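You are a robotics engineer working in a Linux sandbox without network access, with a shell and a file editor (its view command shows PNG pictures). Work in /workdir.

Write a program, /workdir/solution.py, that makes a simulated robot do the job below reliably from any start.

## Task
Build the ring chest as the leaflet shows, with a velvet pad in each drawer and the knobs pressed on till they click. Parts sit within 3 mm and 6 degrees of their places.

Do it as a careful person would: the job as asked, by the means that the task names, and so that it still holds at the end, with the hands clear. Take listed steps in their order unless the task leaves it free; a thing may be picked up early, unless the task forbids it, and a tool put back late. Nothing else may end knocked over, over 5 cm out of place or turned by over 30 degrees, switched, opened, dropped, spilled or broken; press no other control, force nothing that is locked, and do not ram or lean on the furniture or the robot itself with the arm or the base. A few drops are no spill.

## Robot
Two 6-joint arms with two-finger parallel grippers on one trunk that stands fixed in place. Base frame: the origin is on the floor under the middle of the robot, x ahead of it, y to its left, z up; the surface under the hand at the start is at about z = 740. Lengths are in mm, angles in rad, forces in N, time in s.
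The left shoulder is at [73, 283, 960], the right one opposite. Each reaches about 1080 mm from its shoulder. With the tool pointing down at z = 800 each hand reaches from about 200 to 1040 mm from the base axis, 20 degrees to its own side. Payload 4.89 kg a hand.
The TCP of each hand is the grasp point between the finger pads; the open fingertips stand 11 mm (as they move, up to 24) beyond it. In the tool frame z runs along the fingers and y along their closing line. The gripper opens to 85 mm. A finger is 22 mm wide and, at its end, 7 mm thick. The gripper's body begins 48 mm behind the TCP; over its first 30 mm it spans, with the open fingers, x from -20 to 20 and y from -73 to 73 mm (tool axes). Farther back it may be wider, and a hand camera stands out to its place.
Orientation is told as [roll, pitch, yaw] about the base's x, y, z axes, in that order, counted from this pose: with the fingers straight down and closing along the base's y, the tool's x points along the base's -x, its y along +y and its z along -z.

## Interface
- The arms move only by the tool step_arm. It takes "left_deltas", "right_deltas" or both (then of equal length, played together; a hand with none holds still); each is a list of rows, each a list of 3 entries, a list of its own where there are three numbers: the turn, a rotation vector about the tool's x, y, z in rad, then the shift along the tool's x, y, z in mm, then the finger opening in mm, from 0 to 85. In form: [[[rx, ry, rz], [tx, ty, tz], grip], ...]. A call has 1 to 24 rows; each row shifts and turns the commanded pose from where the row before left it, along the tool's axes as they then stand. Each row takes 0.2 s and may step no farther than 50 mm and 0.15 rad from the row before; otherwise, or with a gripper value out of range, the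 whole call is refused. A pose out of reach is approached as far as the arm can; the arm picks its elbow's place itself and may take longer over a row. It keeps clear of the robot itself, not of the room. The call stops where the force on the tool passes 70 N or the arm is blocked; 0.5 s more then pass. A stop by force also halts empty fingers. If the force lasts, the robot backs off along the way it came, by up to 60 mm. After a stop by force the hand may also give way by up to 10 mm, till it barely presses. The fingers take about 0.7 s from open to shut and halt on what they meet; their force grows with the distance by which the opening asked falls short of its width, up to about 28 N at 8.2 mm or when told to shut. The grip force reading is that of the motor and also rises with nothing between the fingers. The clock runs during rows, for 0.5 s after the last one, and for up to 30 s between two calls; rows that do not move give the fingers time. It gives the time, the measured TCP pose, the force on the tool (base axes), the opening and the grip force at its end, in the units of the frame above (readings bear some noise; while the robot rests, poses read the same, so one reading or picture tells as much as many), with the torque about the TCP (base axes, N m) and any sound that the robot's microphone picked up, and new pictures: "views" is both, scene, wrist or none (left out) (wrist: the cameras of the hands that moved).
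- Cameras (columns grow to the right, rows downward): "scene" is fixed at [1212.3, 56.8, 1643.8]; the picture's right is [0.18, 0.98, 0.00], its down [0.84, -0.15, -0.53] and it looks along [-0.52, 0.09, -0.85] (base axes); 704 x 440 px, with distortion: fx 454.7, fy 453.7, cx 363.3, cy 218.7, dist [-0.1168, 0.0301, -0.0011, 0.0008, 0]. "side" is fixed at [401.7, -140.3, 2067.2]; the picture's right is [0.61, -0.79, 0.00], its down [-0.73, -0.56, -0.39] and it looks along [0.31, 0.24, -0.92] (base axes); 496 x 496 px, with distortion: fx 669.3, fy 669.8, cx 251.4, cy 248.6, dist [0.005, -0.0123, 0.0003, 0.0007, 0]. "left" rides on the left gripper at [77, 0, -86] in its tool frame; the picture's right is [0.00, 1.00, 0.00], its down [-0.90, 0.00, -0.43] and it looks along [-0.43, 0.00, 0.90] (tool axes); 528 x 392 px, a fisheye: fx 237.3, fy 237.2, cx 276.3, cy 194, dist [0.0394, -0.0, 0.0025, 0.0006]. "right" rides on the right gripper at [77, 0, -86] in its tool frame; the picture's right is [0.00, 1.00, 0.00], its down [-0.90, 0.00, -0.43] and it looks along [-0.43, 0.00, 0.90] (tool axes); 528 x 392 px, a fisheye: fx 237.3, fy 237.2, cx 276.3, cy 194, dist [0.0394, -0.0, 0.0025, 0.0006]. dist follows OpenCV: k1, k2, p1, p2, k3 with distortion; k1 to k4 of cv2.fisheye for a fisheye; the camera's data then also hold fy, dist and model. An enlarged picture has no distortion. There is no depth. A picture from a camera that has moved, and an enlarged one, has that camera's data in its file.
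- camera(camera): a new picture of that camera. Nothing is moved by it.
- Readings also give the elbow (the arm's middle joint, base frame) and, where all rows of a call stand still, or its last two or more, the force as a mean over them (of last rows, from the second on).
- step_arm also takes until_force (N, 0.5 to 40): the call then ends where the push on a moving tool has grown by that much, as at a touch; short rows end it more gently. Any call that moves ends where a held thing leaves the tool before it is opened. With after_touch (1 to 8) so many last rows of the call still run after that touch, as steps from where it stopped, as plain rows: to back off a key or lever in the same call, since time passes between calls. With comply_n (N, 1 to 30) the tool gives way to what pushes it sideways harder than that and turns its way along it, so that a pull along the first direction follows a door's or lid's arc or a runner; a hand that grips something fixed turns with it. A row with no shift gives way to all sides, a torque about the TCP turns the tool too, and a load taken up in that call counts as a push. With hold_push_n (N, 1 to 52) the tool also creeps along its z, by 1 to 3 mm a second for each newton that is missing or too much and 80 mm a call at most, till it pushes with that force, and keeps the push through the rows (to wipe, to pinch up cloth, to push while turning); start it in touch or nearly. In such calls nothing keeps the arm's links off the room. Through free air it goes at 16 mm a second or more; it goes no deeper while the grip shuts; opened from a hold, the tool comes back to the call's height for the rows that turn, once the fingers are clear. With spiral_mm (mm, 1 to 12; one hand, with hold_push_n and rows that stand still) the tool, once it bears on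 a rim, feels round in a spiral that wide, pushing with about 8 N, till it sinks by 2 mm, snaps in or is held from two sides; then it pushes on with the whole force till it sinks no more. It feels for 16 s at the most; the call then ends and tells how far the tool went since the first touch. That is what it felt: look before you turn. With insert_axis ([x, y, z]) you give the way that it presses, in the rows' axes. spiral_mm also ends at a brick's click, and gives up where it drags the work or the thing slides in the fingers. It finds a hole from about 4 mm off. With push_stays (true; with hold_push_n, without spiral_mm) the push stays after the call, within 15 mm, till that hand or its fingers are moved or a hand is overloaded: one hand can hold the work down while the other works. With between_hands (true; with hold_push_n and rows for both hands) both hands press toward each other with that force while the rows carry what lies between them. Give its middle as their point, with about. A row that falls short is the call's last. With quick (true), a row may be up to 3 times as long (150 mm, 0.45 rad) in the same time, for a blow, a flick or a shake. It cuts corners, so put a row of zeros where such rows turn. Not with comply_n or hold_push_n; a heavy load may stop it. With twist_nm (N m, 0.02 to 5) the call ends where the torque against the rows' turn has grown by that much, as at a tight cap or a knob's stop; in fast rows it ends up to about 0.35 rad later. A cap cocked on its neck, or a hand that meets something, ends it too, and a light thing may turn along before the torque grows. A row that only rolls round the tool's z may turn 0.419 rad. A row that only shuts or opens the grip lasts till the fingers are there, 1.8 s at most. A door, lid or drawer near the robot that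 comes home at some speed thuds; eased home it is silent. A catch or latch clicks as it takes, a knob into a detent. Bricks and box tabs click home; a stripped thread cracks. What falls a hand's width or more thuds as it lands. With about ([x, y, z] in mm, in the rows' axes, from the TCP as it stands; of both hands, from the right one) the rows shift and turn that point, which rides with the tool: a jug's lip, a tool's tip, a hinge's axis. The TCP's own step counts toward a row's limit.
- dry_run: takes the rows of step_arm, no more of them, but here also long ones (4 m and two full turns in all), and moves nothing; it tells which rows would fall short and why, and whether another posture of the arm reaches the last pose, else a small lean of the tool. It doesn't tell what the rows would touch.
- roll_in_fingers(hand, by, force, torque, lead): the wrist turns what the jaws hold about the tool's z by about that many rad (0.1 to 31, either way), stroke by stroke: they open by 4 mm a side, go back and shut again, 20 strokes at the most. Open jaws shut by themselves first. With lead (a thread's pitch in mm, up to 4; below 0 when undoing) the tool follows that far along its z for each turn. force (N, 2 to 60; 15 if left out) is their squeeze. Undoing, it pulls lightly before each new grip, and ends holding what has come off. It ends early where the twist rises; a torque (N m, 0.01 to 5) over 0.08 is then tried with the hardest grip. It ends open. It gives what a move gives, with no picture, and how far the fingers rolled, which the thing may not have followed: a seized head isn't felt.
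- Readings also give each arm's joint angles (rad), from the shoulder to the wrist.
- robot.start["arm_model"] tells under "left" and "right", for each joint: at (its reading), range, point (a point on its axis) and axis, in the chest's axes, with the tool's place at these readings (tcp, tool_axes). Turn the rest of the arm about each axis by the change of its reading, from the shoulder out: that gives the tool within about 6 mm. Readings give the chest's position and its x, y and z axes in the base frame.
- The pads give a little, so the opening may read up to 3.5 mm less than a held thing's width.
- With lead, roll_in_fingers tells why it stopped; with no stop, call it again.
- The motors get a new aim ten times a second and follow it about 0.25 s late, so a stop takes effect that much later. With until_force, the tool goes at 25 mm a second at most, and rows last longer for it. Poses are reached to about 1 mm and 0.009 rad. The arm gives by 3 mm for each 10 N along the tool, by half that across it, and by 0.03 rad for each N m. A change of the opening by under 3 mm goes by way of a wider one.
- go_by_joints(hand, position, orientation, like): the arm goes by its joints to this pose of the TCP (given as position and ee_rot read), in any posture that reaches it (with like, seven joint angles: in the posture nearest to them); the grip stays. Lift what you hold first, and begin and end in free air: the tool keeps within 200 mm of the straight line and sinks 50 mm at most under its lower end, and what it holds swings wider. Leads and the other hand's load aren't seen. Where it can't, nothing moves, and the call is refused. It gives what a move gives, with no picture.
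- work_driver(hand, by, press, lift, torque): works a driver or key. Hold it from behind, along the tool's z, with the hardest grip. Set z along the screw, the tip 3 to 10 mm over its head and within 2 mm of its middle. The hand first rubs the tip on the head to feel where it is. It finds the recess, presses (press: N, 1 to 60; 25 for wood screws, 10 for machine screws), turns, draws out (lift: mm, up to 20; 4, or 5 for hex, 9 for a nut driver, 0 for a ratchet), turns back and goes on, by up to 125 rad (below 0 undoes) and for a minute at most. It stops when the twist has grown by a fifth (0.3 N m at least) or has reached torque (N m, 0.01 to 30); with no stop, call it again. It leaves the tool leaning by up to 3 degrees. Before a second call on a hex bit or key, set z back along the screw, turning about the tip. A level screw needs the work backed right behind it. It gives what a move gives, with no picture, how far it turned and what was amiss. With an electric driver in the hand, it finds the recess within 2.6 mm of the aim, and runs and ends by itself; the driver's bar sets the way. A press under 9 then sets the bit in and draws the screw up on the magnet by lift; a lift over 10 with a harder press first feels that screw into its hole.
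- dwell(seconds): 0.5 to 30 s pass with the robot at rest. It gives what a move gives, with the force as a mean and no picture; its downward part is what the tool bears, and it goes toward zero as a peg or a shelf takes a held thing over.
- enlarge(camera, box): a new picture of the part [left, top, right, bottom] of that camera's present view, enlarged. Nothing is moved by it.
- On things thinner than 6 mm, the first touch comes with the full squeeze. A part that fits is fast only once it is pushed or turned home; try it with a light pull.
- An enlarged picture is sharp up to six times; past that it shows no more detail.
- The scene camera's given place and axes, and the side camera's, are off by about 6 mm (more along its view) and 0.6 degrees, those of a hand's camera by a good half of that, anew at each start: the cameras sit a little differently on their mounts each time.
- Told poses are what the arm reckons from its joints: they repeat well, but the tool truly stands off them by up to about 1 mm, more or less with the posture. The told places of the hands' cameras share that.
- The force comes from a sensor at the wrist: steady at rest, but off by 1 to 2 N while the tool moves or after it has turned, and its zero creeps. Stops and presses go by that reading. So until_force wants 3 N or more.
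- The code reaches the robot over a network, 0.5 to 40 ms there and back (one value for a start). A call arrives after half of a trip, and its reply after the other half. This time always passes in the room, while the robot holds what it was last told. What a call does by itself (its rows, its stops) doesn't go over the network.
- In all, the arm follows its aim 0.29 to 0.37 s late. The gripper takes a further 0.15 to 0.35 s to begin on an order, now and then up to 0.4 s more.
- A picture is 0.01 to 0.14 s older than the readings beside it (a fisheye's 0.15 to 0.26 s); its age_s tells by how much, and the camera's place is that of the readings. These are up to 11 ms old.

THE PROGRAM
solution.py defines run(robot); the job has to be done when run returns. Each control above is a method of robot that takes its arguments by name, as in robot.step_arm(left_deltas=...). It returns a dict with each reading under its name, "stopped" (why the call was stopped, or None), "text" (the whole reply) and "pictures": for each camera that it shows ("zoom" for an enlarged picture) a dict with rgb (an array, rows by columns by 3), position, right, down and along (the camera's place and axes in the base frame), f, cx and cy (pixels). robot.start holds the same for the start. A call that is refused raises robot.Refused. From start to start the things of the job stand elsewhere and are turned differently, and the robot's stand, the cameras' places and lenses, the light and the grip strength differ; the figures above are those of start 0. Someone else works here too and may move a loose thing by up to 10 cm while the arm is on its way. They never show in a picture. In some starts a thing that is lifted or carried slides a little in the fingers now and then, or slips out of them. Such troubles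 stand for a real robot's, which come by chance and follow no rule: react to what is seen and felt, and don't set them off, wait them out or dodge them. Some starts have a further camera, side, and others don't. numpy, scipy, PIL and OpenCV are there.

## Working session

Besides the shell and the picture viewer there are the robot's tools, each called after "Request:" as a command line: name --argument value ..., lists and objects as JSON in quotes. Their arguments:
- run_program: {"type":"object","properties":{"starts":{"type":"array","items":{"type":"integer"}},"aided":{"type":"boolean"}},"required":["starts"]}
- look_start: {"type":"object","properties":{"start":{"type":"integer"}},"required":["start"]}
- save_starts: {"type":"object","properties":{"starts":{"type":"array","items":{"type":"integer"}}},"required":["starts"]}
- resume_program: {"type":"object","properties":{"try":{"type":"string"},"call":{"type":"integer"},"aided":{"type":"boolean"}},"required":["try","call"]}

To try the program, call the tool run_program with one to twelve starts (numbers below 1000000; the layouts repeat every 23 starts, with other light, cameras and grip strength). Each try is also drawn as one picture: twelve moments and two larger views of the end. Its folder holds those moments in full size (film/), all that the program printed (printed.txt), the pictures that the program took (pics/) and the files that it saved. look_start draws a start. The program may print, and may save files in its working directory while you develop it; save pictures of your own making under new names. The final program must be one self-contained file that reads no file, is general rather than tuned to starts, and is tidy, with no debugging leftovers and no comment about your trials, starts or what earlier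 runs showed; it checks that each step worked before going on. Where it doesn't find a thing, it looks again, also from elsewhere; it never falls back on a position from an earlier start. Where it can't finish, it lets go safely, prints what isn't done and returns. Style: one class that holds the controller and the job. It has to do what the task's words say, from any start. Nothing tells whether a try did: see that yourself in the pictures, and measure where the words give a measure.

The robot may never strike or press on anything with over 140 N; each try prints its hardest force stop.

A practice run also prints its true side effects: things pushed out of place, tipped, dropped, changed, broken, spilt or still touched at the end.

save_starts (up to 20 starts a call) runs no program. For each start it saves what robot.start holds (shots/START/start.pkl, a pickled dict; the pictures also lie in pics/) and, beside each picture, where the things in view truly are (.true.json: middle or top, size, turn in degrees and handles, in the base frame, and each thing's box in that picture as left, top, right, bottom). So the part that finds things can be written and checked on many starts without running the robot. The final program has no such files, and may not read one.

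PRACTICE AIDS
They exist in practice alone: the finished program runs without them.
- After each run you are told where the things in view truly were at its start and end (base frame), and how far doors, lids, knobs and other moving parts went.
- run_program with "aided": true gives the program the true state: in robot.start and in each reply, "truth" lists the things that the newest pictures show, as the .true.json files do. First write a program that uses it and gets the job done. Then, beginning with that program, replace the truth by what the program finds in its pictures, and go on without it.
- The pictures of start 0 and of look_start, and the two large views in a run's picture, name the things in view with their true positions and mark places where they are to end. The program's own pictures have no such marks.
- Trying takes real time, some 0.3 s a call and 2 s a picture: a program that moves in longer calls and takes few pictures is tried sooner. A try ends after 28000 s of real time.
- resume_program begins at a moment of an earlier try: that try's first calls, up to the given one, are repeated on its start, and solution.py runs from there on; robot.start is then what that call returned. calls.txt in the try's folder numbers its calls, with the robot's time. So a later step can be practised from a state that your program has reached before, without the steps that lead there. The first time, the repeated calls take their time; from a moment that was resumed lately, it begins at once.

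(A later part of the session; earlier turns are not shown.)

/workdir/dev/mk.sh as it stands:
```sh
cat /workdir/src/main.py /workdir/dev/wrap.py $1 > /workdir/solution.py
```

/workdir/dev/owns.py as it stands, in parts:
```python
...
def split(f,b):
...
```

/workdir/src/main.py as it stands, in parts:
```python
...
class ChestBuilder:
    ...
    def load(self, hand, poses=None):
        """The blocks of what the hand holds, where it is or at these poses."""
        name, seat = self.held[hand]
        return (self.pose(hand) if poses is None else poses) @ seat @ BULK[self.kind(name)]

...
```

```bash
cd /workdir; cp src/main.py solution.py; python3 -c "import ast;ast.parse(open('solution.py').read())"; sed -n 1330,1392p src/main.py; md5sum solution.py src/main.py
```

```text
        if min(matches) < 0.5 or misfit(values).std() > 0.3:
            self.mount[hand], self.level[hand] = told, level
            raise RuntimeError(f"the {hand} camera's views of the {name} don't agree")

    def solids(self, name):
        """The convex pieces of a part, with what has been fitted to its front."""
        pieces = list(SOLIDS[self.kind(name)])
        if name in self.knobbed:
            pieces += [apply(KNOB_SEAT, piece) for piece in SOLIDS["knob"]]
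        if name == "case":
            pieces = [piece * [1, 1, 1 - GIVE * self.hold] for piece in pieces]
            for colour in sorted(self.closed):
                slot = lowered(colour, self.hold)
                pieces += [apply(slot, piece) for piece in self.solids(colour)]
        return pieces

    def screens(self, name):
        """The blocks of the other things that may hide this part."""
        blocks = [self.others(name)] + [self.load(hand) for hand in self.held]
        if self.hold:
            blocks.append(self.pose(OTHER[self.worker]) @ self.gripper(30)[:-1])
        return swell(np.concatenate(blocks), 1.5)

    def contents(self, name):
        """The blocks of what is in a part and hides some of it, in its own frame."""
        blocks = list(PAD_SEAT @ BULK["pad"]) if name in self.filled else []
        if name == "case":
            blocks.append(block(-40, 34, -28.8, 28.8, 7, 105))
            blocks += [SLOTS[colour] @ block(-45, 0, -29, 29, 0, 30)
                       for colour in self.shelved - self.closed]
        return swell(blocks, 1.5)

    def locate(self, name, view, freedom=ON_TABLE):
        """Measures a standing part's pose in a close view."""
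        guess = self.parts[name].copy()
        guess[2, 3] = self.level[view["hand"]]
        guesses = guess @ frame([0, 5]) if self.hold and name == "case" else guess
        pose, match = self.fit(name, guesses, view, freedom, 5, self.screens(name))
        if match < 0.4 or self.share(view, "any", pose @ CORES[self.kind(name)]) < 0.8:
            raise RuntimeError(f"the {name} isn't where it was seen")
        self.parts[name] = pose
        return pose

    def locate_front(self, colour, view, guesses, freedom, reach):
        """Measures a drawer's pose in its slot. Also notes if the slot is empty."""
        drawer, match = self.fit(colour, guesses, view, freedom, reach, self.insides())
        share = self.share(view, colour, drawer @ FRONT)
        if share < 0.1:
            self.shelved.discard(colour)
            self.closed.discard(colour)
        if min(match, share) < 0.4:
            raise RuntimeError(f"the {colour} drawer isn't seen in its slot")
        return drawer

    def share(self, view, colour, box):
        """How much of a block has this colour in the view, where the fingers don't hide it."""
        self.classify(view)
        points = apply(box, FILLED_CUBE)
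        points = points[~hidden(self.camera(view)[:3, 3], points, view["screens"])]
        seen = self.sample(view, view["colours"][colour], points, np.nan)
        return np.nansum(seen) / max(np.isfinite(seen).sum(), 1)

    def locate_knob(self, name, view):
8eebe5dab870c8e03704c264194f4b9d  solution.py
8eebe5dab870c8e03704c264194f4b9d  src/main.py
```

Request:
run_program --starts '[96,97,98,99,100,101,102,103,104,105,106,107]'

```text
start 96: the program ran to its end; ended at 990 s after 413 calls; force stops 0; side effects: none; picture: runs/039_start96/film.png
truly, at the start (base frame, mm): ring chest case middle [880.0, 252.0, 796.0], turned 135.0 degrees; ring drawer middle [738.0, 330.0, 755.0], turned -81.0 degrees; velvet ring pad middle [750.0, 40.0, 751.0], turned -119.0 degrees; ring drawer middle [864.0, 474.0, 755.0], turned -87.0 degrees; velvet ring pad middle [940.0, -288.0, 751.0], turned -91.0 degrees; ring drawer middle [892.0, 388.0, 755.0], turned -99.0 degrees; velvet ring pad middle [699.0, -115.0, 751.0], turned -78.0 degrees; brass drawer knob middle [631.0, 118.0, 748.0], turned -117.0 degrees; brass drawer knob middle [831.0, -98.0, 748.0], turned 136.0 degrees; brass drawer knob middle [876.0, 71.0, 748.0], turned -84.0 degrees
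truly, at the end (base frame, mm): ring chest case middle [808.0, 136.0, 796.0], turned -136.0 degrees; ring drawer middle [804.0, 141.0, 761.0], turned -136.0 degrees; velvet ring pad middle [806.0, 138.0, 760.0], turned -136.0 degrees; ring drawer middle [803.0, 141.0, 795.0], turned -136.0 degrees; velvet ring pad middle [806.0, 138.0, 829.0], turned -135.0 degrees; ring drawer middle [804.0, 141.0, 830.0], turned -136.0 degrees; velvet ring pad middle [805.0, 139.0, 794.0], turned -136.0 degrees; brass drawer knob middle [772.0, 172.0, 795.0], turned -136.0 degrees; brass drawer knob middle [773.0, 173.0, 830.0], turned -136.0 degrees; brass drawer knob middle [773.0, 173.0, 761.0], turned 44.0 degrees

start 97: the program ran to its end; ended at 1096 s after 455 calls; force stops 0; side effects: none; picture: runs/039_start97/film.png
truly, at the start (base frame, mm): ring chest case middle [861.0, 72.0, 796.0], turned 20.0 degrees; ring drawer middle [672.0, 80.0, 755.0], turned -84.0 degrees; velvet ring pad middle [909.0, -326.0, 751.0], turned 107.0 degrees; ring drawer middle [681.0, 283.0, 755.0], turned -118.0 degrees; velvet ring pad middle [990.0, 53.0, 751.0], turned -167.0 degrees; ring drawer middle [881.0, 301.0, 755.0], turned -95.0 degrees; velvet ring pad middle [785.0, -61.0, 751.0], turned 4.0 degrees; brass drawer knob middle [850.0, -226.0, 748.0], turned 154.0 degrees; brass drawer knob middle [906.0, -210.0, 748.0], turned -54.0 degrees; brass drawer knob middle [966.0, -386.0, 748.0], turned 110.0 degrees
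truly, at the end (base frame, mm): ring chest case middle [807.0, -62.0, 796.0], turned -106.0 degrees; ring drawer middle [800.0, -60.0, 761.0], turned -106.0 degrees; velvet ring pad middle [803.0, -61.0, 829.0], turned 75.0 degrees; ring drawer middle [801.0, -60.0, 795.0], turned -106.0 degrees; velvet ring pad middle [803.0, -60.0, 794.0], turned 74.0 degrees; ring drawer middle [801.0, -60.0, 830.0], turned -106.0 degrees; velvet ring pad middle [804.0, -60.0, 760.0], turned 74.0 degrees; brass drawer knob middle [758.0, -48.0, 761.0], turned -106.0 degrees; brass drawer knob middle [758.0, -48.0, 795.0], turned 74.0 degrees; brass drawer knob middle [758.0, -48.0, 830.0], turned -106.0 degrees

start 98: the program ran to its end; ended at 1037 s after 425 calls; force stops 0; side effects: none; picture: runs/039_start98/film.png
truly, at the start (base frame, mm): ring chest case middle [923.0, 65.0, 796.0], turned -107.0 degrees; ring drawer middle [716.0, 213.0, 755.0], turned -85.0 degrees; velvet ring pad middle [739.0, -22.0, 751.0], turned 57.0 degrees; ring drawer middle [906.0, 442.0, 755.0], turned -83.0 degrees; velvet ring pad middle [898.0, -140.0, 751.0], turned 108.0 degrees; ring drawer middle [926.0, 245.0, 755.0], turned -115.0 degrees; velvet ring pad middle [816.0, -256.0, 751.0], turned 167.0 degrees; brass drawer knob middle [815.0, -102.0, 748.0], turned 134.0 degrees; brass drawer knob middle [860.0, -24.0, 748.0], turned 105.0 degrees; brass drawer knob middle [826.0, -38.0, 748.0], turned -175.0 degrees
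truly, at the end (base frame, mm): ring chest case middle [904.0, 56.0, 796.0], turned -151.0 degrees; ring drawer middle [901.0, 62.0, 761.0], turned -151.0 degrees; velvet ring pad middle [903.0, 60.0, 760.0], turned 29.0 degrees; ring drawer middle [901.0, 62.0, 795.0], turned -151.0 degrees; velvet ring pad middle [902.0, 59.0, 794.0], turned 30.0 degrees; ring drawer middle [901.0, 61.0, 830.0], turned -151.0 degrees; velvet ring pad middle [902.0, 59.0, 829.0], turned -151.0 degrees; brass drawer knob middle [879.0, 100.0, 830.0], turned 29.0 degrees; brass drawer knob middle [879.0, 100.0, 761.0], turned -151.0 degrees; brass drawer knob middle [879.0, 100.0, 795.0], turned 29.0 degrees

start 99: the program ran to its end; ended at 1424 s after 589 calls; force stops 0; side effects: none; picture: runs/039_start99/film.png
truly, at the start (base frame, mm): ring chest case middle [855.0, 250.0, 796.0], turned 87.0 degrees; ring drawer middle [692.0, 293.0, 755.0], turned -97.0 degrees; velvet ring pad middle [890.0, 79.0, 751.0], turned 65.0 degrees; ring drawer middle [766.0, 399.0, 755.0], turned -101.0 degrees; velvet ring pad middle [827.0, -27.0, 751.0], turned 16.0 degrees; ring drawer middle [980.0, 433.0, 755.0], turned -117.0 degrees; velvet ring pad middle [690.0, 131.0, 751.0], turned 130.0 degrees; brass drawer knob middle [971.0, 281.0, 748.0], turned -154.0 degrees; brass drawer knob middle [754.0, -70.0, 748.0], turned 106.0 degrees; brass drawer knob middle [851.0, -167.0, 748.0], turned 51.0 degrees
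truly, at the end (base frame, mm): ring chest case middle [778.0, 66.0, 810.0], turned -164.0 degrees; ring drawer middle [778.0, 63.0, 772.0], turned -163.0 degrees; velvet ring pad middle [764.0, 108.0, 780.0], turned 18.0 degrees; ring drawer middle [764.0, 111.0, 780.0], turned -162.0 degrees; velvet ring pad middle [758.0, 139.0, 799.0], turned -166.0 degrees; ring drawer middle [757.0, 141.0, 799.0], turned -166.0 degrees; velvet ring pad middle [778.0, 61.0, 772.0], turned 17.0 degrees; brass drawer knob middle [969.0, 284.0, 748.0], turned -148.0 degrees; brass drawer knob middle [767.0, 99.0, 749.0], turned -156.0 degrees; brass drawer knob middle [752.0, 145.0, 755.0], turned -139.0 degrees
Trouble: the fingers didn't close on the pad 1
Trouble: the case isn't where it was seen
Trouble: the case isn't where it was seen
Trouble: the case isn't where it was seen
Trouble: the case isn't where it was seen
Trouble: the case isn't where it was seen
Trouble: the case isn't where it was seen
Trouble: the case isn't where it was seen
Trouble: the case isn't where it was seen
Trouble: the case isn't where it was seen
Trouble: the case isn't where it was seen
Trouble: the case isn't where it was seen
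Trouble: the case isn't where it was seen
Not done: the knob on the pink drawer

start 100: the program ran to its end; ended at 1332 s after 567 calls; force stops 0; side effects: none; picture: runs/039_start100/film.png
truly, at the start (base frame, mm): ring chest case middle [790.0, 179.0, 796.0], turned -117.0 degrees; ring drawer middle [728.0, 328.0, 755.0], turned -96.0 degrees; velvet ring pad middle [702.0, -166.0, 751.0], turned -12.0 degrees; ring drawer middle [701.0, 441.0, 755.0], turned -70.0 degrees; velvet ring pad middle [850.0, -167.0, 751.0], turned -95.0 degrees; ring drawer middle [941.0, 288.0, 755.0], turned -98.0 degrees; velvet ring pad middle [887.0, 32.0, 751.0], turned -76.0 degrees; brass drawer knob middle [878.0, 221.0, 748.0], turned 27.0 degrees; brass drawer knob middle [632.0, -45.0, 748.0], turned 92.0 degrees; brass drawer knob middle [903.0, 163.0, 748.0], turned 83.0 degrees
truly, at the end (base frame, mm): ring chest case middle [785.0, 138.0, 796.0], turned -135.0 degrees; ring drawer middle [779.0, 143.0, 761.0], turned -135.0 degrees; velvet ring pad middle [781.0, 140.0, 794.0], turned -135.0 degrees; ring drawer middle [780.0, 143.0, 795.0], turned -135.0 degrees; velvet ring pad middle [783.0, 141.0, 829.0], turned -136.0 degrees; ring drawer middle [780.0, 143.0, 830.0], turned -135.0 degrees; velvet ring pad middle [781.0, 140.0, 760.0], turned -135.0 degrees; brass drawer knob middle [749.0, 174.0, 795.0], turned -135.0 degrees; brass drawer knob middle [749.0, 174.0, 830.0], turned -135.0 degrees; brass drawer knob middle [748.0, 174.0, 761.0], turned -136.0 degrees
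Trouble: the left camera's views of the green don't agree

start 101: the program ran to its end; ended at 1121 s after 454 calls; force stops 0; side effects: none; picture: runs/039_start101/film.png
truly, at the start (base frame, mm): ring chest case middle [832.0, 144.0, 796.0], turned -67.0 degrees; ring drawer middle [689.0, 171.0, 755.0], turned -97.0 degrees; velvet ring pad middle [693.0, -34.0, 751.0], turned -29.0 degrees; ring drawer middle [778.0, 414.0, 755.0], turned -114.0 degrees; velvet ring pad middle [822.0, -124.0, 751.0], turned 60.0 degrees; ring drawer middle [891.0, 274.0, 755.0], turned -92.0 degrees; velvet ring pad middle [791.0, -40.0, 751.0], turned -86.0 degrees; brass drawer knob middle [832.0, 23.0, 748.0], turned -138.0 degrees; brass drawer knob middle [738.0, 87.0, 748.0], turned -73.0 degrees; brass drawer knob middle [816.0, -248.0, 748.0], turned -17.0 degrees
truly, at the end (base frame, mm): ring chest case middle [907.0, 56.0, 796.0], turned -151.0 degrees; ring drawer middle [903.0, 62.0, 761.0], turned -150.0 degrees; velvet ring pad middle [904.0, 60.0, 760.0], turned -151.0 degrees; ring drawer middle [903.0, 62.0, 795.0], turned -151.0 degrees; velvet ring pad middle [904.0, 60.0, 829.0], turned 29.0 degrees; ring drawer middle [903.0, 62.0, 830.0], turned -150.0 degrees; velvet ring pad middle [904.0, 59.0, 794.0], turned -151.0 degrees; brass drawer knob middle [881.0, 101.0, 761.0], turned 30.0 degrees; brass drawer knob middle [881.0, 100.0, 795.0], turned 29.0 degrees; brass drawer knob middle [881.0, 100.0, 830.0], turned -150.0 degrees
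Trouble: the pad 1 slipped out of the fingers
Trouble: the pad 0 slipped out of the fingers
Trouble: the knob 0 slipped out of the fingers

start 102: the program ran to its end; ended at 1352 s after 552 calls; force stops 0; side effects: none; picture: runs/039_start102/film.png
truly, at the start (base frame, mm): ring chest case middle [809.0, -191.0, 796.0], turned -163.0 degrees; ring drawer middle [682.0, 114.0, 755.0], turned -100.0 degrees; velvet ring pad middle [921.0, -253.0, 751.0], turned 173.0 degrees; ring drawer middle [818.0, 364.0, 755.0], turned -98.0 degrees; velvet ring pad middle [671.0, -227.0, 751.0], turned -75.0 degrees; ring drawer middle [942.0, 279.0, 755.0], turned -94.0 degrees; velvet ring pad middle [898.0, -33.0, 751.0], turned 86.0 degrees; brass drawer knob middle [757.0, 141.0, 748.0], turned 132.0 degrees; brass drawer knob middle [761.0, -40.0, 748.0], turned 54.0 degrees; brass drawer knob middle [932.0, -102.0, 748.0], turned -174.0 degrees
truly, at the end (base frame, mm): ring chest case middle [814.0, -194.0, 796.0], turned -164.0 degrees; ring drawer middle [812.0, -188.0, 761.0], turned -164.0 degrees; velvet ring pad middle [813.0, -190.0, 794.0], turned 17.0 degrees; ring drawer middle [813.0, -188.0, 795.0], turned -164.0 degrees; velvet ring pad middle [813.0, -191.0, 829.0], turned -163.0 degrees; ring drawer middle [812.0, -188.0, 830.0], turned -164.0 degrees; velvet ring pad middle [814.0, -190.0, 760.0], turned 16.0 degrees; brass drawer knob middle [800.0, -146.0, 830.0], turned -164.0 degrees; brass drawer knob middle [800.0, -145.0, 795.0], turned -164.0 degrees; brass drawer knob middle [800.0, -145.0, 761.0], turned 16.0 degrees
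Trouble: the fingers didn't close on the pad 0
Trouble: the knob 0 slipped out of the fingers
Trouble: the knob 0 slipped out of the fingers
Trouble: the knob 0 slipped out of the fingers

start 103: the program ran to its end; ended at 1035 s after 422 calls; force stops 0; side effects: none; picture: runs/039_start103/film.png
truly, at the start (base frame, mm): ring chest case middle [897.0, 23.0, 796.0], turned 49.0 degrees; ring drawer middle [683.0, 300.0, 755.0], turned -121.0 degrees; velvet ring pad middle [903.0, 184.0, 751.0], turned -39.0 degrees; ring drawer middle [698.0, 415.0, 755.0], turned -87.0 degrees; velvet ring pad middle [930.0, -155.0, 751.0], turned -149.0 degrees; ring drawer middle [878.0, 379.0, 755.0], turned -83.0 degrees; velvet ring pad middle [809.0, -113.0, 751.0], turned 179.0 degrees; brass drawer knob middle [771.0, 96.0, 748.0], turned -69.0 degrees; brass drawer knob middle [770.0, 12.0, 748.0], turned -118.0 degrees; brass drawer knob middle [734.0, -78.0, 748.0], turned 89.0 degrees
truly, at the end (base frame, mm): ring chest case middle [883.0, -5.0, 796.0], turned -166.0 degrees; ring drawer middle [882.0, 2.0, 761.0], turned -166.0 degrees; velvet ring pad middle [882.0, 0.0, 760.0], turned -167.0 degrees; ring drawer middle [882.0, 2.0, 795.0], turned -166.0 degrees; velvet ring pad middle [882.0, 0.0, 829.0], turned -166.0 degrees; ring drawer middle [881.0, 2.0, 830.0], turned -166.0 degrees; velvet ring pad middle [883.0, -1.0, 794.0], turned -166.0 degrees; brass drawer knob middle [871.0, 45.0, 795.0], turned 14.0 degrees; brass drawer knob middle [871.0, 45.0, 761.0], turned 14.0 degrees; brass drawer knob middle [871.0, 45.0, 830.0], turned -166.0 degrees
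Trouble: the left camera's views of the green don't agree

start 104: the program ran to its end; ended at 1265 s after 515 calls; force stops 0; side effects: none; picture: runs/039_start104/film.png
truly, at the start (base frame, mm): ring chest case middle [850.0, 226.0, 796.0], turned 1.0 degrees; ring drawer middle [676.0, 277.0, 755.0], turned -122.0 degrees; velvet ring pad middle [875.0, 15.0, 751.0], turned -95.0 degrees; ring drawer middle [699.0, 379.0, 755.0], turned -101.0 degrees; velvet ring pad middle [699.0, -248.0, 751.0], turned -53.0 degrees; ring drawer middle [973.0, 345.0, 755.0], turned -122.0 degrees; velvet ring pad middle [718.0, -135.0, 751.0], turned 72.0 degrees; brass drawer knob middle [772.0, 45.0, 748.0], turned -66.0 degrees; brass drawer knob middle [892.0, -109.0, 748.0], turned 168.0 degrees; brass drawer knob middle [873.0, -201.0, 748.0], turned 123.0 degrees
truly, at the end (base frame, mm): ring chest case middle [845.0, 155.0, 796.0], turned -165.0 degrees; ring drawer middle [843.0, 161.0, 761.0], turned -165.0 degrees; velvet ring pad middle [845.0, 158.0, 760.0], turned -165.0 degrees; ring drawer middle [843.0, 161.0, 795.0], turned -165.0 degrees; velvet ring pad middle [843.0, 159.0, 829.0], turned 14.0 degrees; ring drawer middle [843.0, 161.0, 830.0], turned -165.0 degrees; velvet ring pad middle [844.0, 158.0, 794.0], turned 15.0 degrees; brass drawer knob middle [832.0, 204.0, 761.0], turned 15.0 degrees; brass drawer knob middle [832.0, 204.0, 795.0], turned -165.0 degrees; brass drawer knob middle [831.0, 204.0, 830.0], turned 15.0 degrees
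Trouble: the fingers didn't close on the knob 2
Trouble: the knob 0 slipped out of the fingers
Trouble: the knob 0 slipped out of the fingers

start 105: the program ran to its end; ended at 1002 s after 419 calls; force stops 0; side effects: none; picture: runs/039_start105/film.png
truly, at the start (base frame, mm): ring chest case middle [808.0, 36.0, 796.0], turned -26.0 degrees; ring drawer middle [842.0, 220.0, 755.0], turned -88.0 degrees; velvet ring pad middle [945.0, -208.0, 751.0], turned -59.0 degrees; ring drawer middle [858.0, 434.0, 755.0], turned -75.0 degrees; velvet ring pad middle [949.0, -38.0, 751.0], turned -73.0 degrees; ring drawer middle [761.0, 325.0, 755.0], turned -54.0 degrees; velvet ring pad middle [694.0, -210.0, 751.0], turned 102.0 degrees; brass drawer knob middle [748.0, 193.0, 748.0], turned -62.0 degrees; brass drawer knob middle [745.0, -105.0, 748.0], turned 89.0 degrees; brass drawer knob middle [862.0, -78.0, 748.0], turned 143.0 degrees
truly, at the end (base frame, mm): ring chest case middle [806.0, 38.0, 796.0], turned -120.0 degrees; ring drawer middle [800.0, 41.0, 761.0], turned -120.0 degrees; velvet ring pad middle [802.0, 39.0, 829.0], turned -120.0 degrees; ring drawer middle [799.0, 41.0, 795.0], turned -120.0 degrees; velvet ring pad middle [801.0, 40.0, 794.0], turned -120.0 degrees; ring drawer middle [799.0, 41.0, 830.0], turned -120.0 degrees; velvet ring pad middle [802.0, 39.0, 760.0], turned 59.0 degrees; brass drawer knob middle [761.0, 63.0, 830.0], turned 60.0 degrees; brass drawer knob middle [761.0, 63.0, 795.0], turned -120.0 degrees; brass drawer knob middle [762.0, 63.0, 761.0], turned -120.0 degrees

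start 106: the program ran to its end; ended at 1039 s after 430 calls; force stops 0; side effects: none; picture: runs/039_start106/film.png
truly, at the start (base frame, mm): ring chest case middle [920.0, 308.0, 796.0], turned 160.0 degrees; ring drawer middle [678.0, 339.0, 755.0], turned -96.0 degrees; velvet ring pad middle [929.0, 179.0, 751.0], turned -141.0 degrees; ring drawer middle [759.0, 506.0, 755.0], turned -101.0 degrees; velvet ring pad middle [737.0, -169.0, 751.0], turned -143.0 degrees; ring drawer middle [940.0, 428.0, 755.0], turned -80.0 degrees; velvet ring pad middle [736.0, 121.0, 751.0], turned -94.0 degrees; brass drawer knob middle [860.0, 226.0, 748.0], turned -47.0 degrees; brass drawer knob middle [781.0, 245.0, 748.0], turned 166.0 degrees; brass drawer knob middle [745.0, -2.0, 748.0], turned -23.0 degrees
truly, at the end (base frame, mm): ring chest case middle [788.0, 136.0, 796.0], turned -136.0 degrees; ring drawer middle [783.0, 140.0, 761.0], turned -137.0 degrees; velvet ring pad middle [785.0, 139.0, 794.0], turned -137.0 degrees; ring drawer middle [782.0, 140.0, 795.0], turned -136.0 degrees; velvet ring pad middle [785.0, 139.0, 829.0], turned -136.0 degrees; ring drawer middle [782.0, 140.0, 830.0], turned -136.0 degrees; velvet ring pad middle [784.0, 138.0, 760.0], turned -137.0 degrees; brass drawer knob middle [752.0, 172.0, 795.0], turned -136.0 degrees; brass drawer knob middle [752.0, 172.0, 761.0], turned 43.0 degrees; brass drawer knob middle [752.0, 172.0, 830.0], turned 44.0 degrees
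Trouble: the knob 0 slipped out of the fingers

start 107: the program ran to its end; ended at 1091 s after 441 calls; force stops 0; side effects: none; picture: runs/039_start107/film.png
truly, at the start (base frame, mm): ring chest case middle [877.0, 71.0, 796.0], turned 99.0 degrees; ring drawer middle [751.0, 133.0, 755.0], turned -59.0 degrees; velvet ring pad middle [711.0, -127.0, 751.0], turned 15.0 degrees; ring drawer middle [749.0, 320.0, 755.0], turned -85.0 degrees; velvet ring pad middle [757.0, -14.0, 751.0], turned -16.0 degrees; ring drawer middle [897.0, 193.0, 755.0], turned -87.0 degrees; velvet ring pad middle [670.0, -342.0, 751.0], turned 56.0 degrees; brass drawer knob middle [808.0, -82.0, 748.0], turned -54.0 degrees; brass drawer knob middle [858.0, -72.0, 748.0], turned 165.0 degrees; brass drawer knob middle [972.0, -94.0, 748.0], turned 24.0 degrees
truly, at the end (base frame, mm): ring chest case middle [808.0, -1.0, 796.0], turned -107.0 degrees; ring drawer middle [801.0, 1.0, 761.0], turned -107.0 degrees; velvet ring pad middle [804.0, 0.0, 794.0], turned 73.0 degrees; ring drawer middle [801.0, 2.0, 795.0], turned -107.0 degrees; velvet ring pad middle [804.0, 1.0, 760.0], turned -107.0 degrees; ring drawer middle [800.0, 2.0, 830.0], turned -106.0 degrees; velvet ring pad middle [804.0, 1.0, 829.0], turned 73.0 degrees; brass drawer knob middle [759.0, 14.0, 761.0], turned 73.0 degrees; brass drawer knob middle [759.0, 14.0, 795.0], turned -107.0 degrees; brass drawer knob middle [758.0, 14.0, 830.0], turned -106.0 degrees
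Trouble: the fingers didn't close on the knob 0
```

View /workdir/runs/039_start99/film.png

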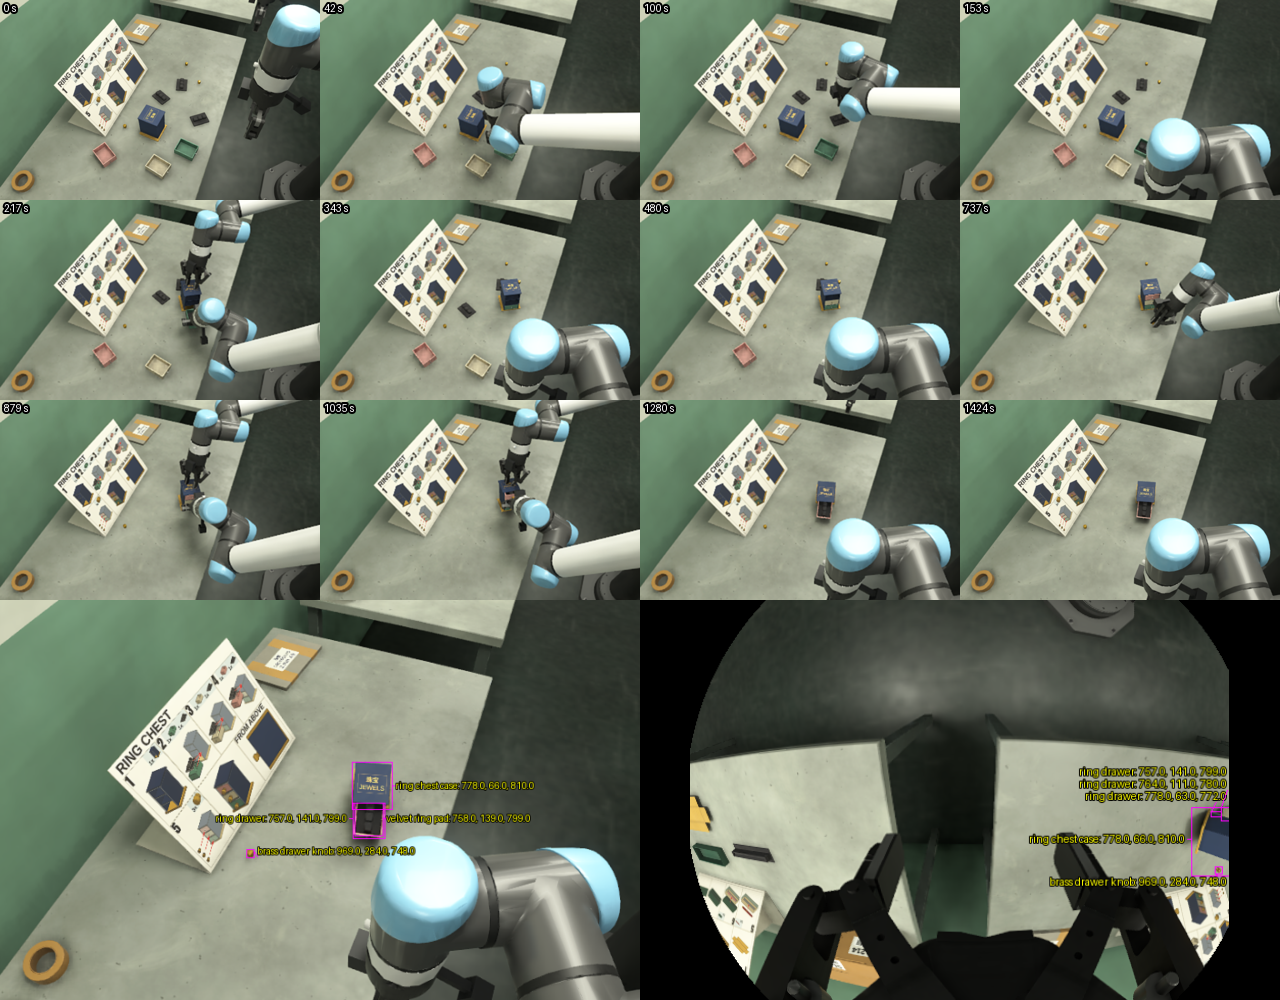

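```bash
cd /workdir; ls runs/039_start99 runs/039_start99/film; ls runs/039_start99/pics | wc -l; cut -c1-200 runs/039_start99/calls.txt | sed -n 300,460p
```

```text
runs/039_start99:
calls.txt
film
film.png
pics
printed.txt
solution.py

runs/039_start99/film:
00_0s.png
01_42s.png
02_100s.png
03_153s.png
04_217s.png
05_343s.png
06_480s.png
07_737s.png
08_879s.png
09_1035s.png
10_1280s.png
11_1424s.png
338
300 688.9 s enlarge
301 691.4 s step_arm
302 695.5 s step_arm
303 695.5 s enlarge
304 698.2 s step_arm
305 698.2 s enlarge
306 705.2 s step_arm
307 708.7 s step_arm
308 708.7 s enlarge
309 717.6 s step_arm
310 723.1 s step_arm
311 724.1 s step_arm
312 724.1 s enlarge
313 725.4 s step_arm
314 727.5 s step_arm
315 728.8 s step_arm
316 730.5 s step_arm
317 737.1 s step_arm
318 742.6 s step_arm
319 743.5 s step_arm
320 745.0 s step_arm
321 749.5 s step_arm
322 751.4 s step_arm
323 755.1 s step_arm
324 755.1 s enlarge
325 756.5 s enlarge
326 760.0 s step_arm
327 760.0 s enlarge
328 763.5 s step_arm
329 766.0 s step_arm
330 766.0 s enlarge
331 768.7 s step_arm
332 770.0 s step_arm
333 771.7 s step_arm
334 774.2 s step_arm
335 775.7 s step_arm
336 780.2 s step_arm
337 781.9 s step_arm
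338 783.7 s step_arm
339 783.7 s enlarge
340 794.6 s step_arm
341 797.9 s step_arm
342 797.9 s enlarge
343 800.6 s step_arm
344 800.6 s enlarge
345 803.1 s step_arm
346 807.2 s step_arm
347 807.2 s enlarge
348 809.9 s step_arm
349 809.9 s enlarge
350 817.1 s step_arm
351 820.6 s step_arm
352 820.6 s enlarge
353 831.2 s step_arm
354 836.8 s step_arm
355 839.5 s step_arm
356 839.5 s enlarge
357 840.8 s step_arm
358 842.9 s step_arm
359 844.1 s step_arm
360 845.8 s step_arm
361 852.9 s step_arm
362 858.6 s step_arm
363 861.3 s step_arm
364 863.0 s step_arm
365 867.4 s step_arm
366 869.2 s step_arm
367 872.9 s step_arm
368 872.9 s enlarge
369 874.5 s enlarge
370 878.9 s step_arm
371 878.9 s enlarge
372 882.8 s step_arm
373 885.3 s step_arm
374 885.3 s enlarge
375 887.9 s step_arm
376 889.4 s step_arm
377 891.1 s step_arm
378 893.6 s step_arm
379 895.1 s step_arm
380 899.6 s step_arm
381 901.0 s step_arm
382 902.5 s step_arm
383 904.4 s step_arm
384 904.4 s enlarge
385 916.8 s step_arm
386 920.1 s step_arm
387 920.1 s enlarge
388 922.6 s step_arm
389 922.6 s enlarge
390 925.1 s step_arm
391 929.2 s step_arm
392 929.2 s enlarge
393 931.7 s step_arm
394 931.7 s enlarge
395 939.6 s step_arm
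396 943.1 s step_arm
397 943.1 s enlarge
398 954.1 s step_arm
399 959.5 s step_arm
400 962.0 s step_arm
401 962.0 s enlarge
402 963.4 s step_arm
403 965.6 s step_arm
404 967.1 s step_arm
405 968.8 s step_arm
406 976.2 s step_arm
407 981.7 s step_arm
408 985.2 s step_arm
409 986.9 s step_arm
410 991.4 s step_arm
411 993.4 s step_arm
412 997.0 s step_arm
413 997.1 s enlarge
414 998.7 s enlarge
415 1002.6 s step_arm
416 1002.6 s enlarge
417 1006.4 s step_arm
418 1008.9 s step_arm
419 1008.9 s enlarge
420 1011.9 s step_arm
421 1011.9 s enlarge
422 1014.7 s step_arm
423 1016.6 s step_arm
424 1018.3 s step_arm
425 1018.3 s enlarge
426 1022.2 s step_arm
427 1022.2 s enlarge
428 1025.9 s step_arm
429 1028.4 s step_arm
430 1028.4 s enlarge
431 1031.0 s step_arm
432 1032.9 s step_arm
433 1035.3 s step_arm
434 1035.3 s enlarge
435 1041.1 s step_arm
436 1042.8 s step_arm
437 1047.3 s step_arm
438 1054.7 s step_arm
439 1060.2 s step_arm
440 1064.1 s step_arm
441 1066.2 s step_arm
442 1067.4 s step_arm
443 1069.1 s step_arm
444 1070.6 s step_arm
445 1076.1 s step_arm
446 1079.4 s step_arm
447 1079.4 s enlarge
448 1082.1 s step_arm
449 1082.1 s enlarge
450 1084.6 s step_arm
451 1088.7 s step_arm
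452 1088.7 s enlarge
453 1091.2 s step_arm
454 1091.2 s enlarge
455 1097.9 s step_arm
456 1102.4 s step_arm
457 1102.4 s enlarge
458 1107.8 s step_arm
459 1111.0 s step_arm
460 1111.0 s enlarge
```

```bash
cd /workdir; ls runs/039_start99/pics | sed -n 100,200p | tr '\n' ' '; cut -c1-200 runs/039_start99/calls.txt | sed -n 460,520p | tr '\n' ';'; cat runs/039_start99/pics/$(ls runs/039_start99/pics | grep json | sed -n 80p)
```

```text
203_zoom.png 207_zoom.json 207_zoom.png 209_zoom.json 209_zoom.png 212_zoom.json 212_zoom.png 216_zoom.json 216_zoom.png 228_zoom.json 228_zoom.png 229_zoom.json 229_zoom.png 232_zoom.json 232_zoom.png 247_zoom.json 247_zoom.png 251_zoom.json 251_zoom.png 253_zoom.json 253_zoom.png 256_zoom.json 256_zoom.png 258_zoom.json 258_zoom.png 262_zoom.json 262_zoom.png 276_zoom.json 276_zoom.png 284_zoom.json 284_zoom.png 288_zoom.json 288_zoom.png 292_zoom.json 292_zoom.png 296_zoom.json 296_zoom.png 298_zoom.json 298_zoom.png 301_zoom.json 301_zoom.png 303_zoom.json 303_zoom.png 307_zoom.json 307_zoom.png 310_zoom.json 310_zoom.png 322_zoom.json 322_zoom.png 323_zoom.json 323_zoom.png 327_zoom.json 327_zoom.png 341_zoom.json 341_zoom.png 344_zoom.json 344_zoom.png 346_zoom.json 346_zoom.png 349_zoom.json 349_zoom.png 352_zoom.json 352_zoom.png 355_zoom.json 355_zoom.png 359_zoom.json 359_zoom.png 372_zoom.json 372_zoom.png 373_zoom.json 373_zoom.png 375_zoom.json 375_zoom.png 378_zoom.json 378_zoom.png 388_zoom.json 388_zoom.png 391_zoom.json 391_zoom.png 393_zoom.json 393_zoom.png 396_zoom.json 396_zoom.png 398_zoom.json 398_zoom.png 401_zoom.json 401_zoom.png 406_zoom.json 406_zoom.png 418_zoom.json 418_zoom.png 419_zoom.json 419_zoom.png 422_zoom.json 422_zoom.png 425_zoom.json 425_zoom.png 435_zoom.json 435_zoom.png 438_zoom.json 438_zoom.png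 460 1111.0 s enlarge;461 1113.8 s step_arm;462 1113.8 s enlarge;463 1116.3 s step_arm;464 1120.3 s step_arm;465 1120.3 s enlarge;466 1122.9 s step_arm;467 1122.9 s enlarge;468 1129.6 s step_arm;469 1133.5 s step_arm;470 1133.5 s enlarge;471 1138.4 s step_arm;472 1141.7 s step_arm;473 1141.7 s enlarge;474 1144.4 s step_arm;475 1144.4 s enlarge;476 1146.9 s step_arm;477 1151.0 s step_arm;478 1151.0 s enlarge;479 1153.5 s step_arm;480 1153.5 s enlarge;481 1160.2 s step_arm;482 1164.7 s step_arm;483 1164.7 s enlarge;484 1170.1 s step_arm;485 1173.4 s step_arm;486 1173.4 s enlarge;487 1176.1 s step_arm;488 1176.1 s enlarge;489 1178.6 s step_arm;490 1182.7 s step_arm;491 1182.7 s enlarge;492 1185.4 s step_arm;493 1185.4 s enlarge;494 1192.4 s step_arm;495 1196.9 s step_arm;496 1196.9 s enlarge;497 1202.3 s step_arm;498 1205.6 s step_arm;499 1205.6 s enlarge;500 1208.3 s step_arm;501 1208.3 s enlarge;502 1210.8 s step_arm;503 1214.9 s step_arm;504 1214.9 s enlarge;505 1217.4 s step_arm;506 1217.4 s enlarge;507 1224.1 s step_arm;508 1228.6 s step_arm;509 1228.6 s enlarge;510 1234.0 s step_arm;511 1237.3 s step_arm;512 1237.3 s enlarge;513 1239.8 s step_arm;514 1239.8 s enlarge;515 1242.3 s step_arm;516 1246.4 s step_arm;517 1246.4 s enlarge;518 1249.1 s step_arm;519 1249.1 s enlarge;520 1255.8 s step_arm;{"position": [701.7, -39.4, 1103.4], "right": [0.0047, 1.0, -0.0033], "down": [0.8343, -0.0021, 0.5512], "along": [0.5512, -0.0053, -0.8343], "f": 332.1, "cx": 264.6, "cy": 366.3, "age_s": 0.217}
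```

```bash
cd /workdir; ls runs/039_start99/pics | grep png | sed -n 96,130p | tr '\n' ' '; python3 - <<'E'
import cv2,glob,json,numpy as np
fs=sorted(glob.glob('runs/039_start99/pics/*_zoom.png'))
sel=[f for f in fs if 418<=int(f.split('/')[-1][:3])<=475]
ims=[]
for f in sel:
    im=cv2.imread(f); j=json.load(open(f[:-4]+'.json'))
    s=min(400/im.shape[1],330/im.shape[0]); im=cv2.resize(im,None,fx=s,fy=s,interpolation=cv2.INTER_AREA)
    c=np.zeros((330,400,3),np.uint8); c[:im.shape[0],:im.shape[1]]=im
    cv2.putText(c,f.split('/')[-1][:3]+' '+str(j['position']),(3,14),0,0.45,(0,255,255),1)
    ims.append(c)
while len(ims)%4: ims.append(np.zeros_like(ims[0]))
cv2.imwrite('v/a.png',np.vstack([np.hstack(ims[i:i+4]) for i in range(0,len(ims),4)]))
print(len(sel))
E
```

```text
419_zoom.png 422_zoom.png 425_zoom.png 435_zoom.png 438_zoom.png 440_zoom.png 444_zoom.png 446_zoom.png 449_zoom.png 453_zoom.png 466_zoom.png 467_zoom.png 469_zoom.png 472_zoom.png 474_zoom.png 478_zoom.png 480_zoom.png 483_zoom.png 488_zoom.png 501_zoom.png 503_zoom.png 506_zoom.png 509_zoom.png 512_zoom.png 515_zoom.png 517_zoom.png 520_zoom.png 522_zoom.png 525_zoom.png 528_zoom.png 530_zoom.png 534_zoom.png 536_zoom.png 539_zoom.png 542_zoom.png 16
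```

View /workdir/v/a.png

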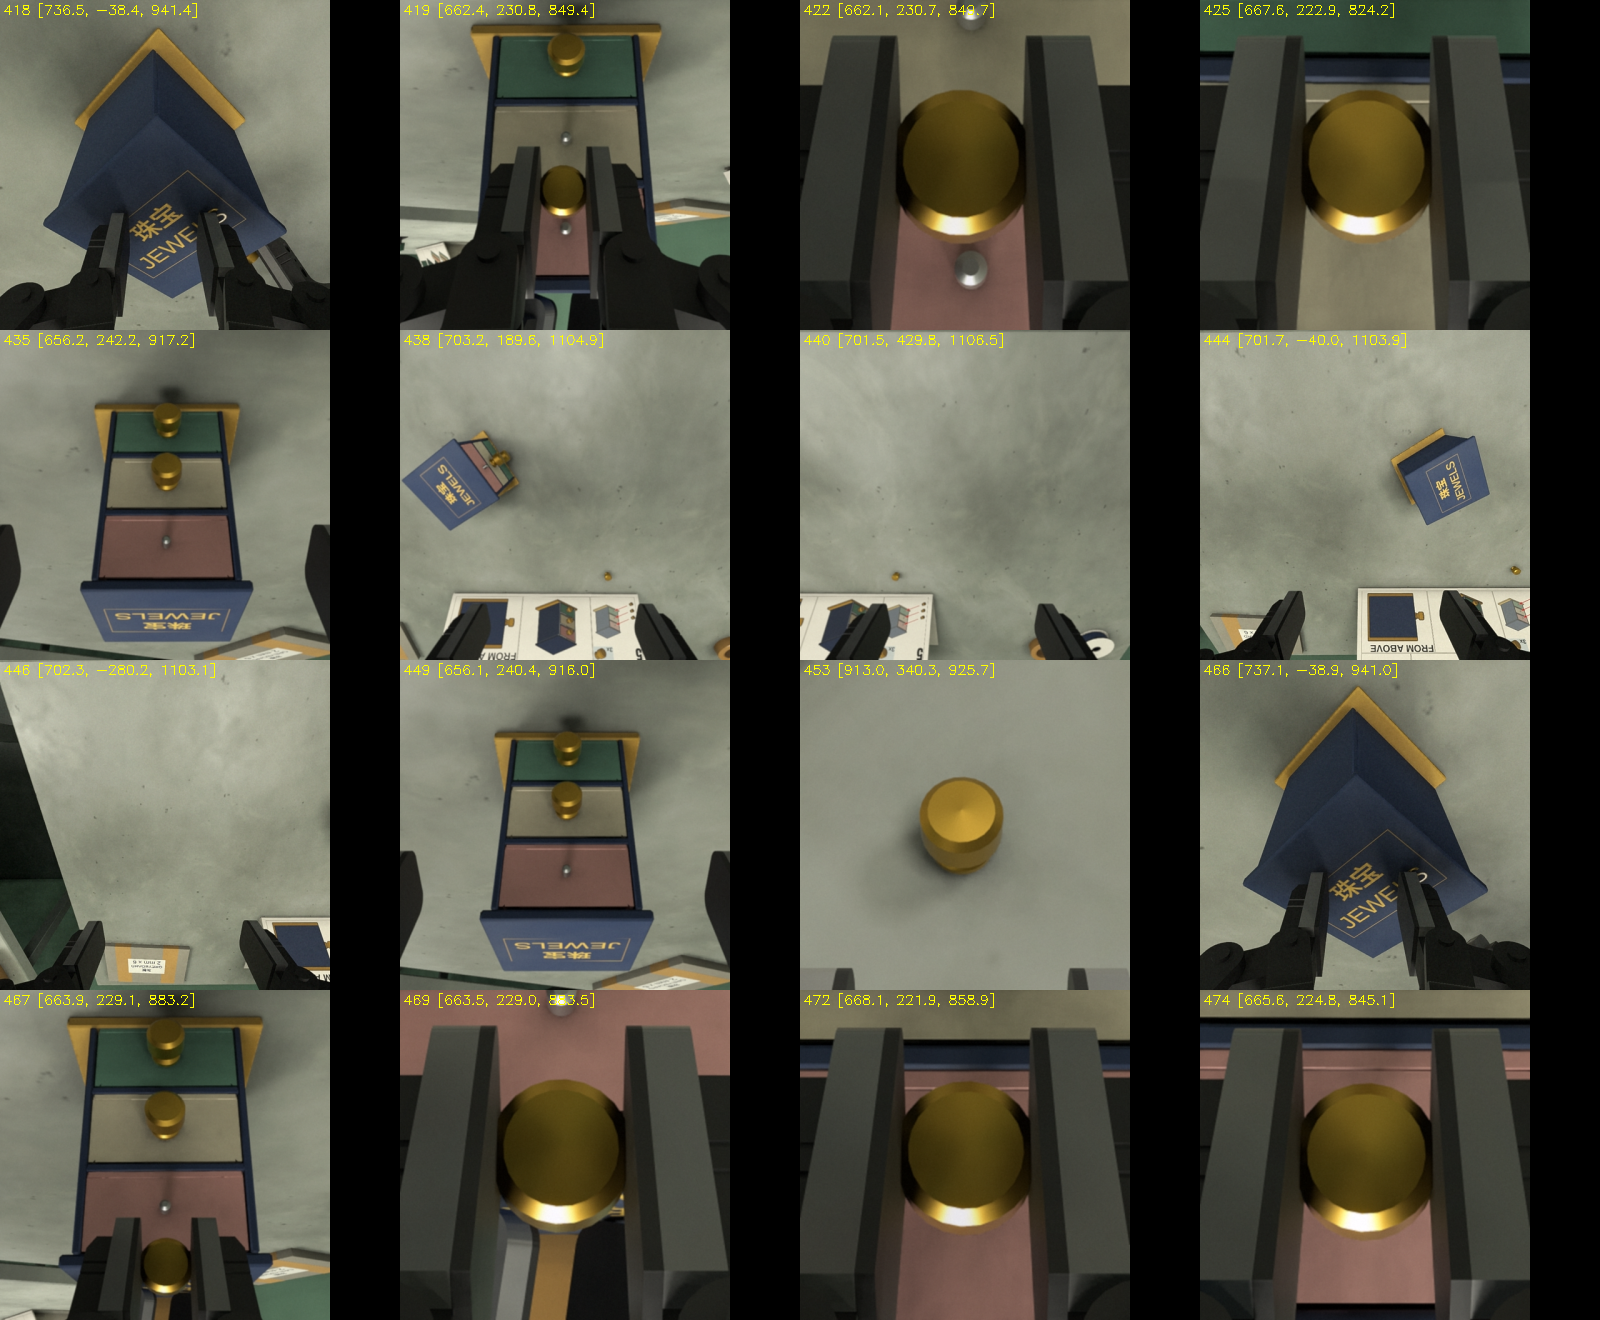

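```bash
cd /workdir; cat > dev/sheet.py <<'E'
import cv2,glob,json,numpy as np,sys
fs=sorted(glob.glob('runs/%s/pics/*_zoom.png'%sys.argv[1]))
sel=[f for f in fs if int(sys.argv[2])<=int(f.split('/')[-1][:3])<=int(sys.argv[3])]
ims=[]
for f in sel:
    im=cv2.imread(f); j=json.load(open(f[:-4]+'.json'))
    s=min(330/im.shape[1],330/im.shape[0]); im=cv2.resize(im,None,fx=s,fy=s,interpolation=cv2.INTER_AREA)
    c=np.zeros((330,330,3),np.uint8); c[:im.shape[0],:im.shape[1]]=im
    cv2.putText(c,f.split('/')[-1][:3]+' '+str(j['position']),(3,14),0,0.45,(0,255,255),1)
    ims.append(c); print(f[-12:],j['position'],j['along'])
while len(ims)%4: ims.append(np.zeros_like(ims[0]))
cv2.imwrite('v/a.png',np.vstack([np.hstack(ims[i:i+4]) for i in range(0,len(ims),4)]))
E
python3 dev/sheet.py 039_start99 469 512
```

```text
469_zoom.png [663.5, 229.0, 883.5] [0.4613, -0.7852, -0.4131]
472_zoom.png [668.1, 221.9, 858.9] [0.455, -0.7844, -0.4215]
474_zoom.png [665.6, 224.8, 845.1] [0.4784, -0.8174, -0.3212]
478_zoom.png [661.3, 232.1, 867.4] [0.4816, -0.8161, -0.3193]
480_zoom.png [661.3, 232.1, 867.4] [0.4816, -0.8161, -0.3193]
483_zoom.png [664.7, 229.2, 843.9] [0.478, -0.8203, -0.3141]
488_zoom.png [662.2, 233.1, 868.3] [0.48, -0.8145, -0.3258]
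501_zoom.png [703.1, 189.1, 1106.3] [0.5466, -0.0, -0.8374]
503_zoom.png [702.1, 429.4, 1106.3] [0.5466, -0.0001, -0.8373]
506_zoom.png [701.4, -40.7, 1103.4] [0.5516, 0.0019, -0.8341]
509_zoom.png [702.7, -280.0, 1104.0] [0.5514, 0.0016, -0.8342]
512_zoom.png [791.7, 11.9, 1005.7] [-0.1126, 0.4199, -0.9006]
```

View /workdir/v/a.png

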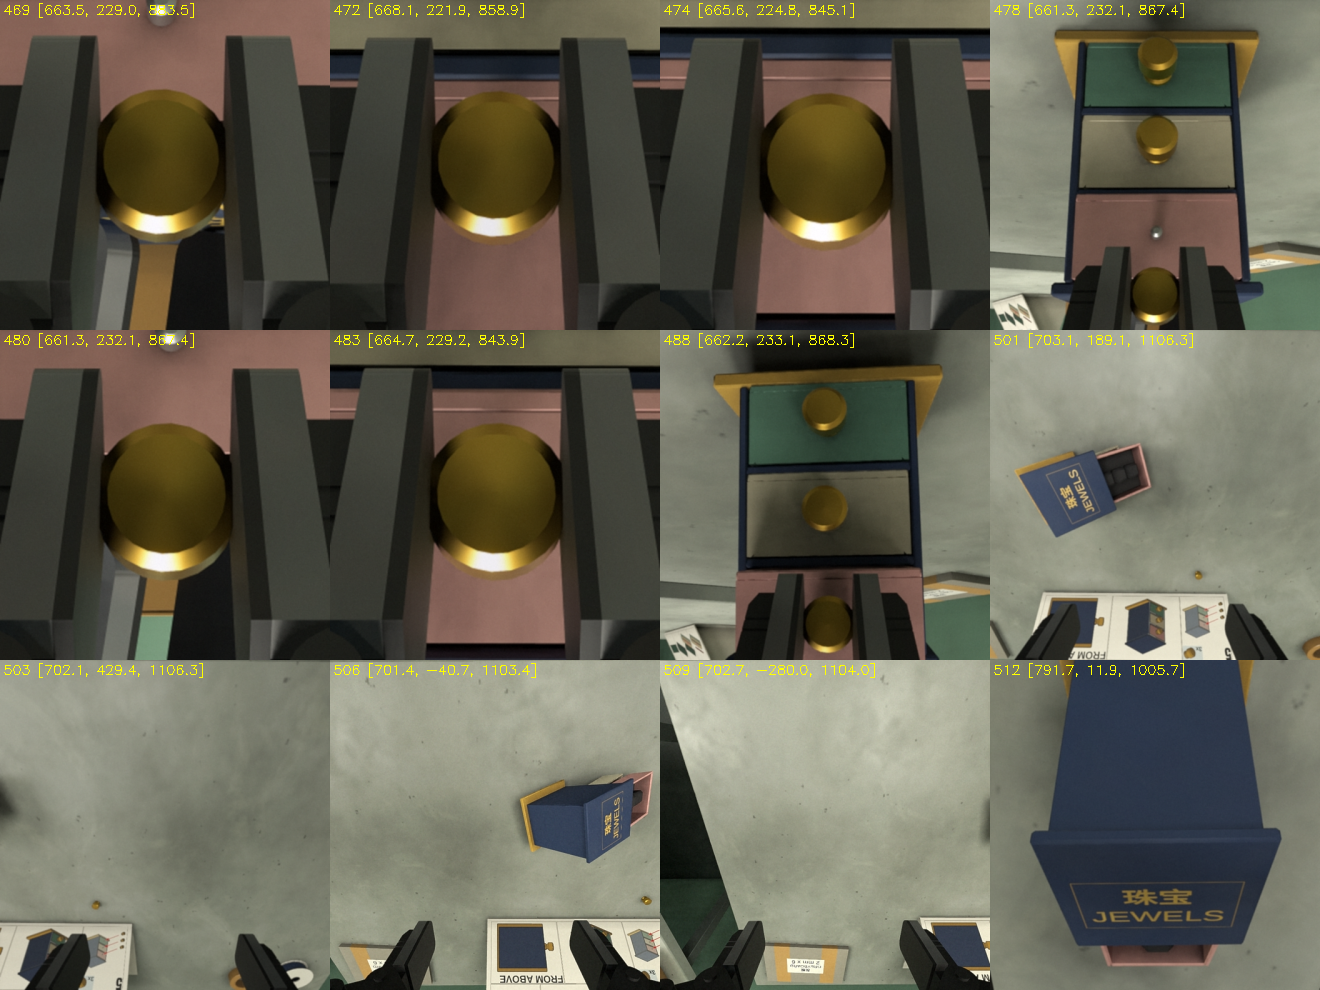

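```bash
cd /workdir; cp src/main.py dev/main_039.py; sh dev/mk.sh
```

```text
(no output)
```

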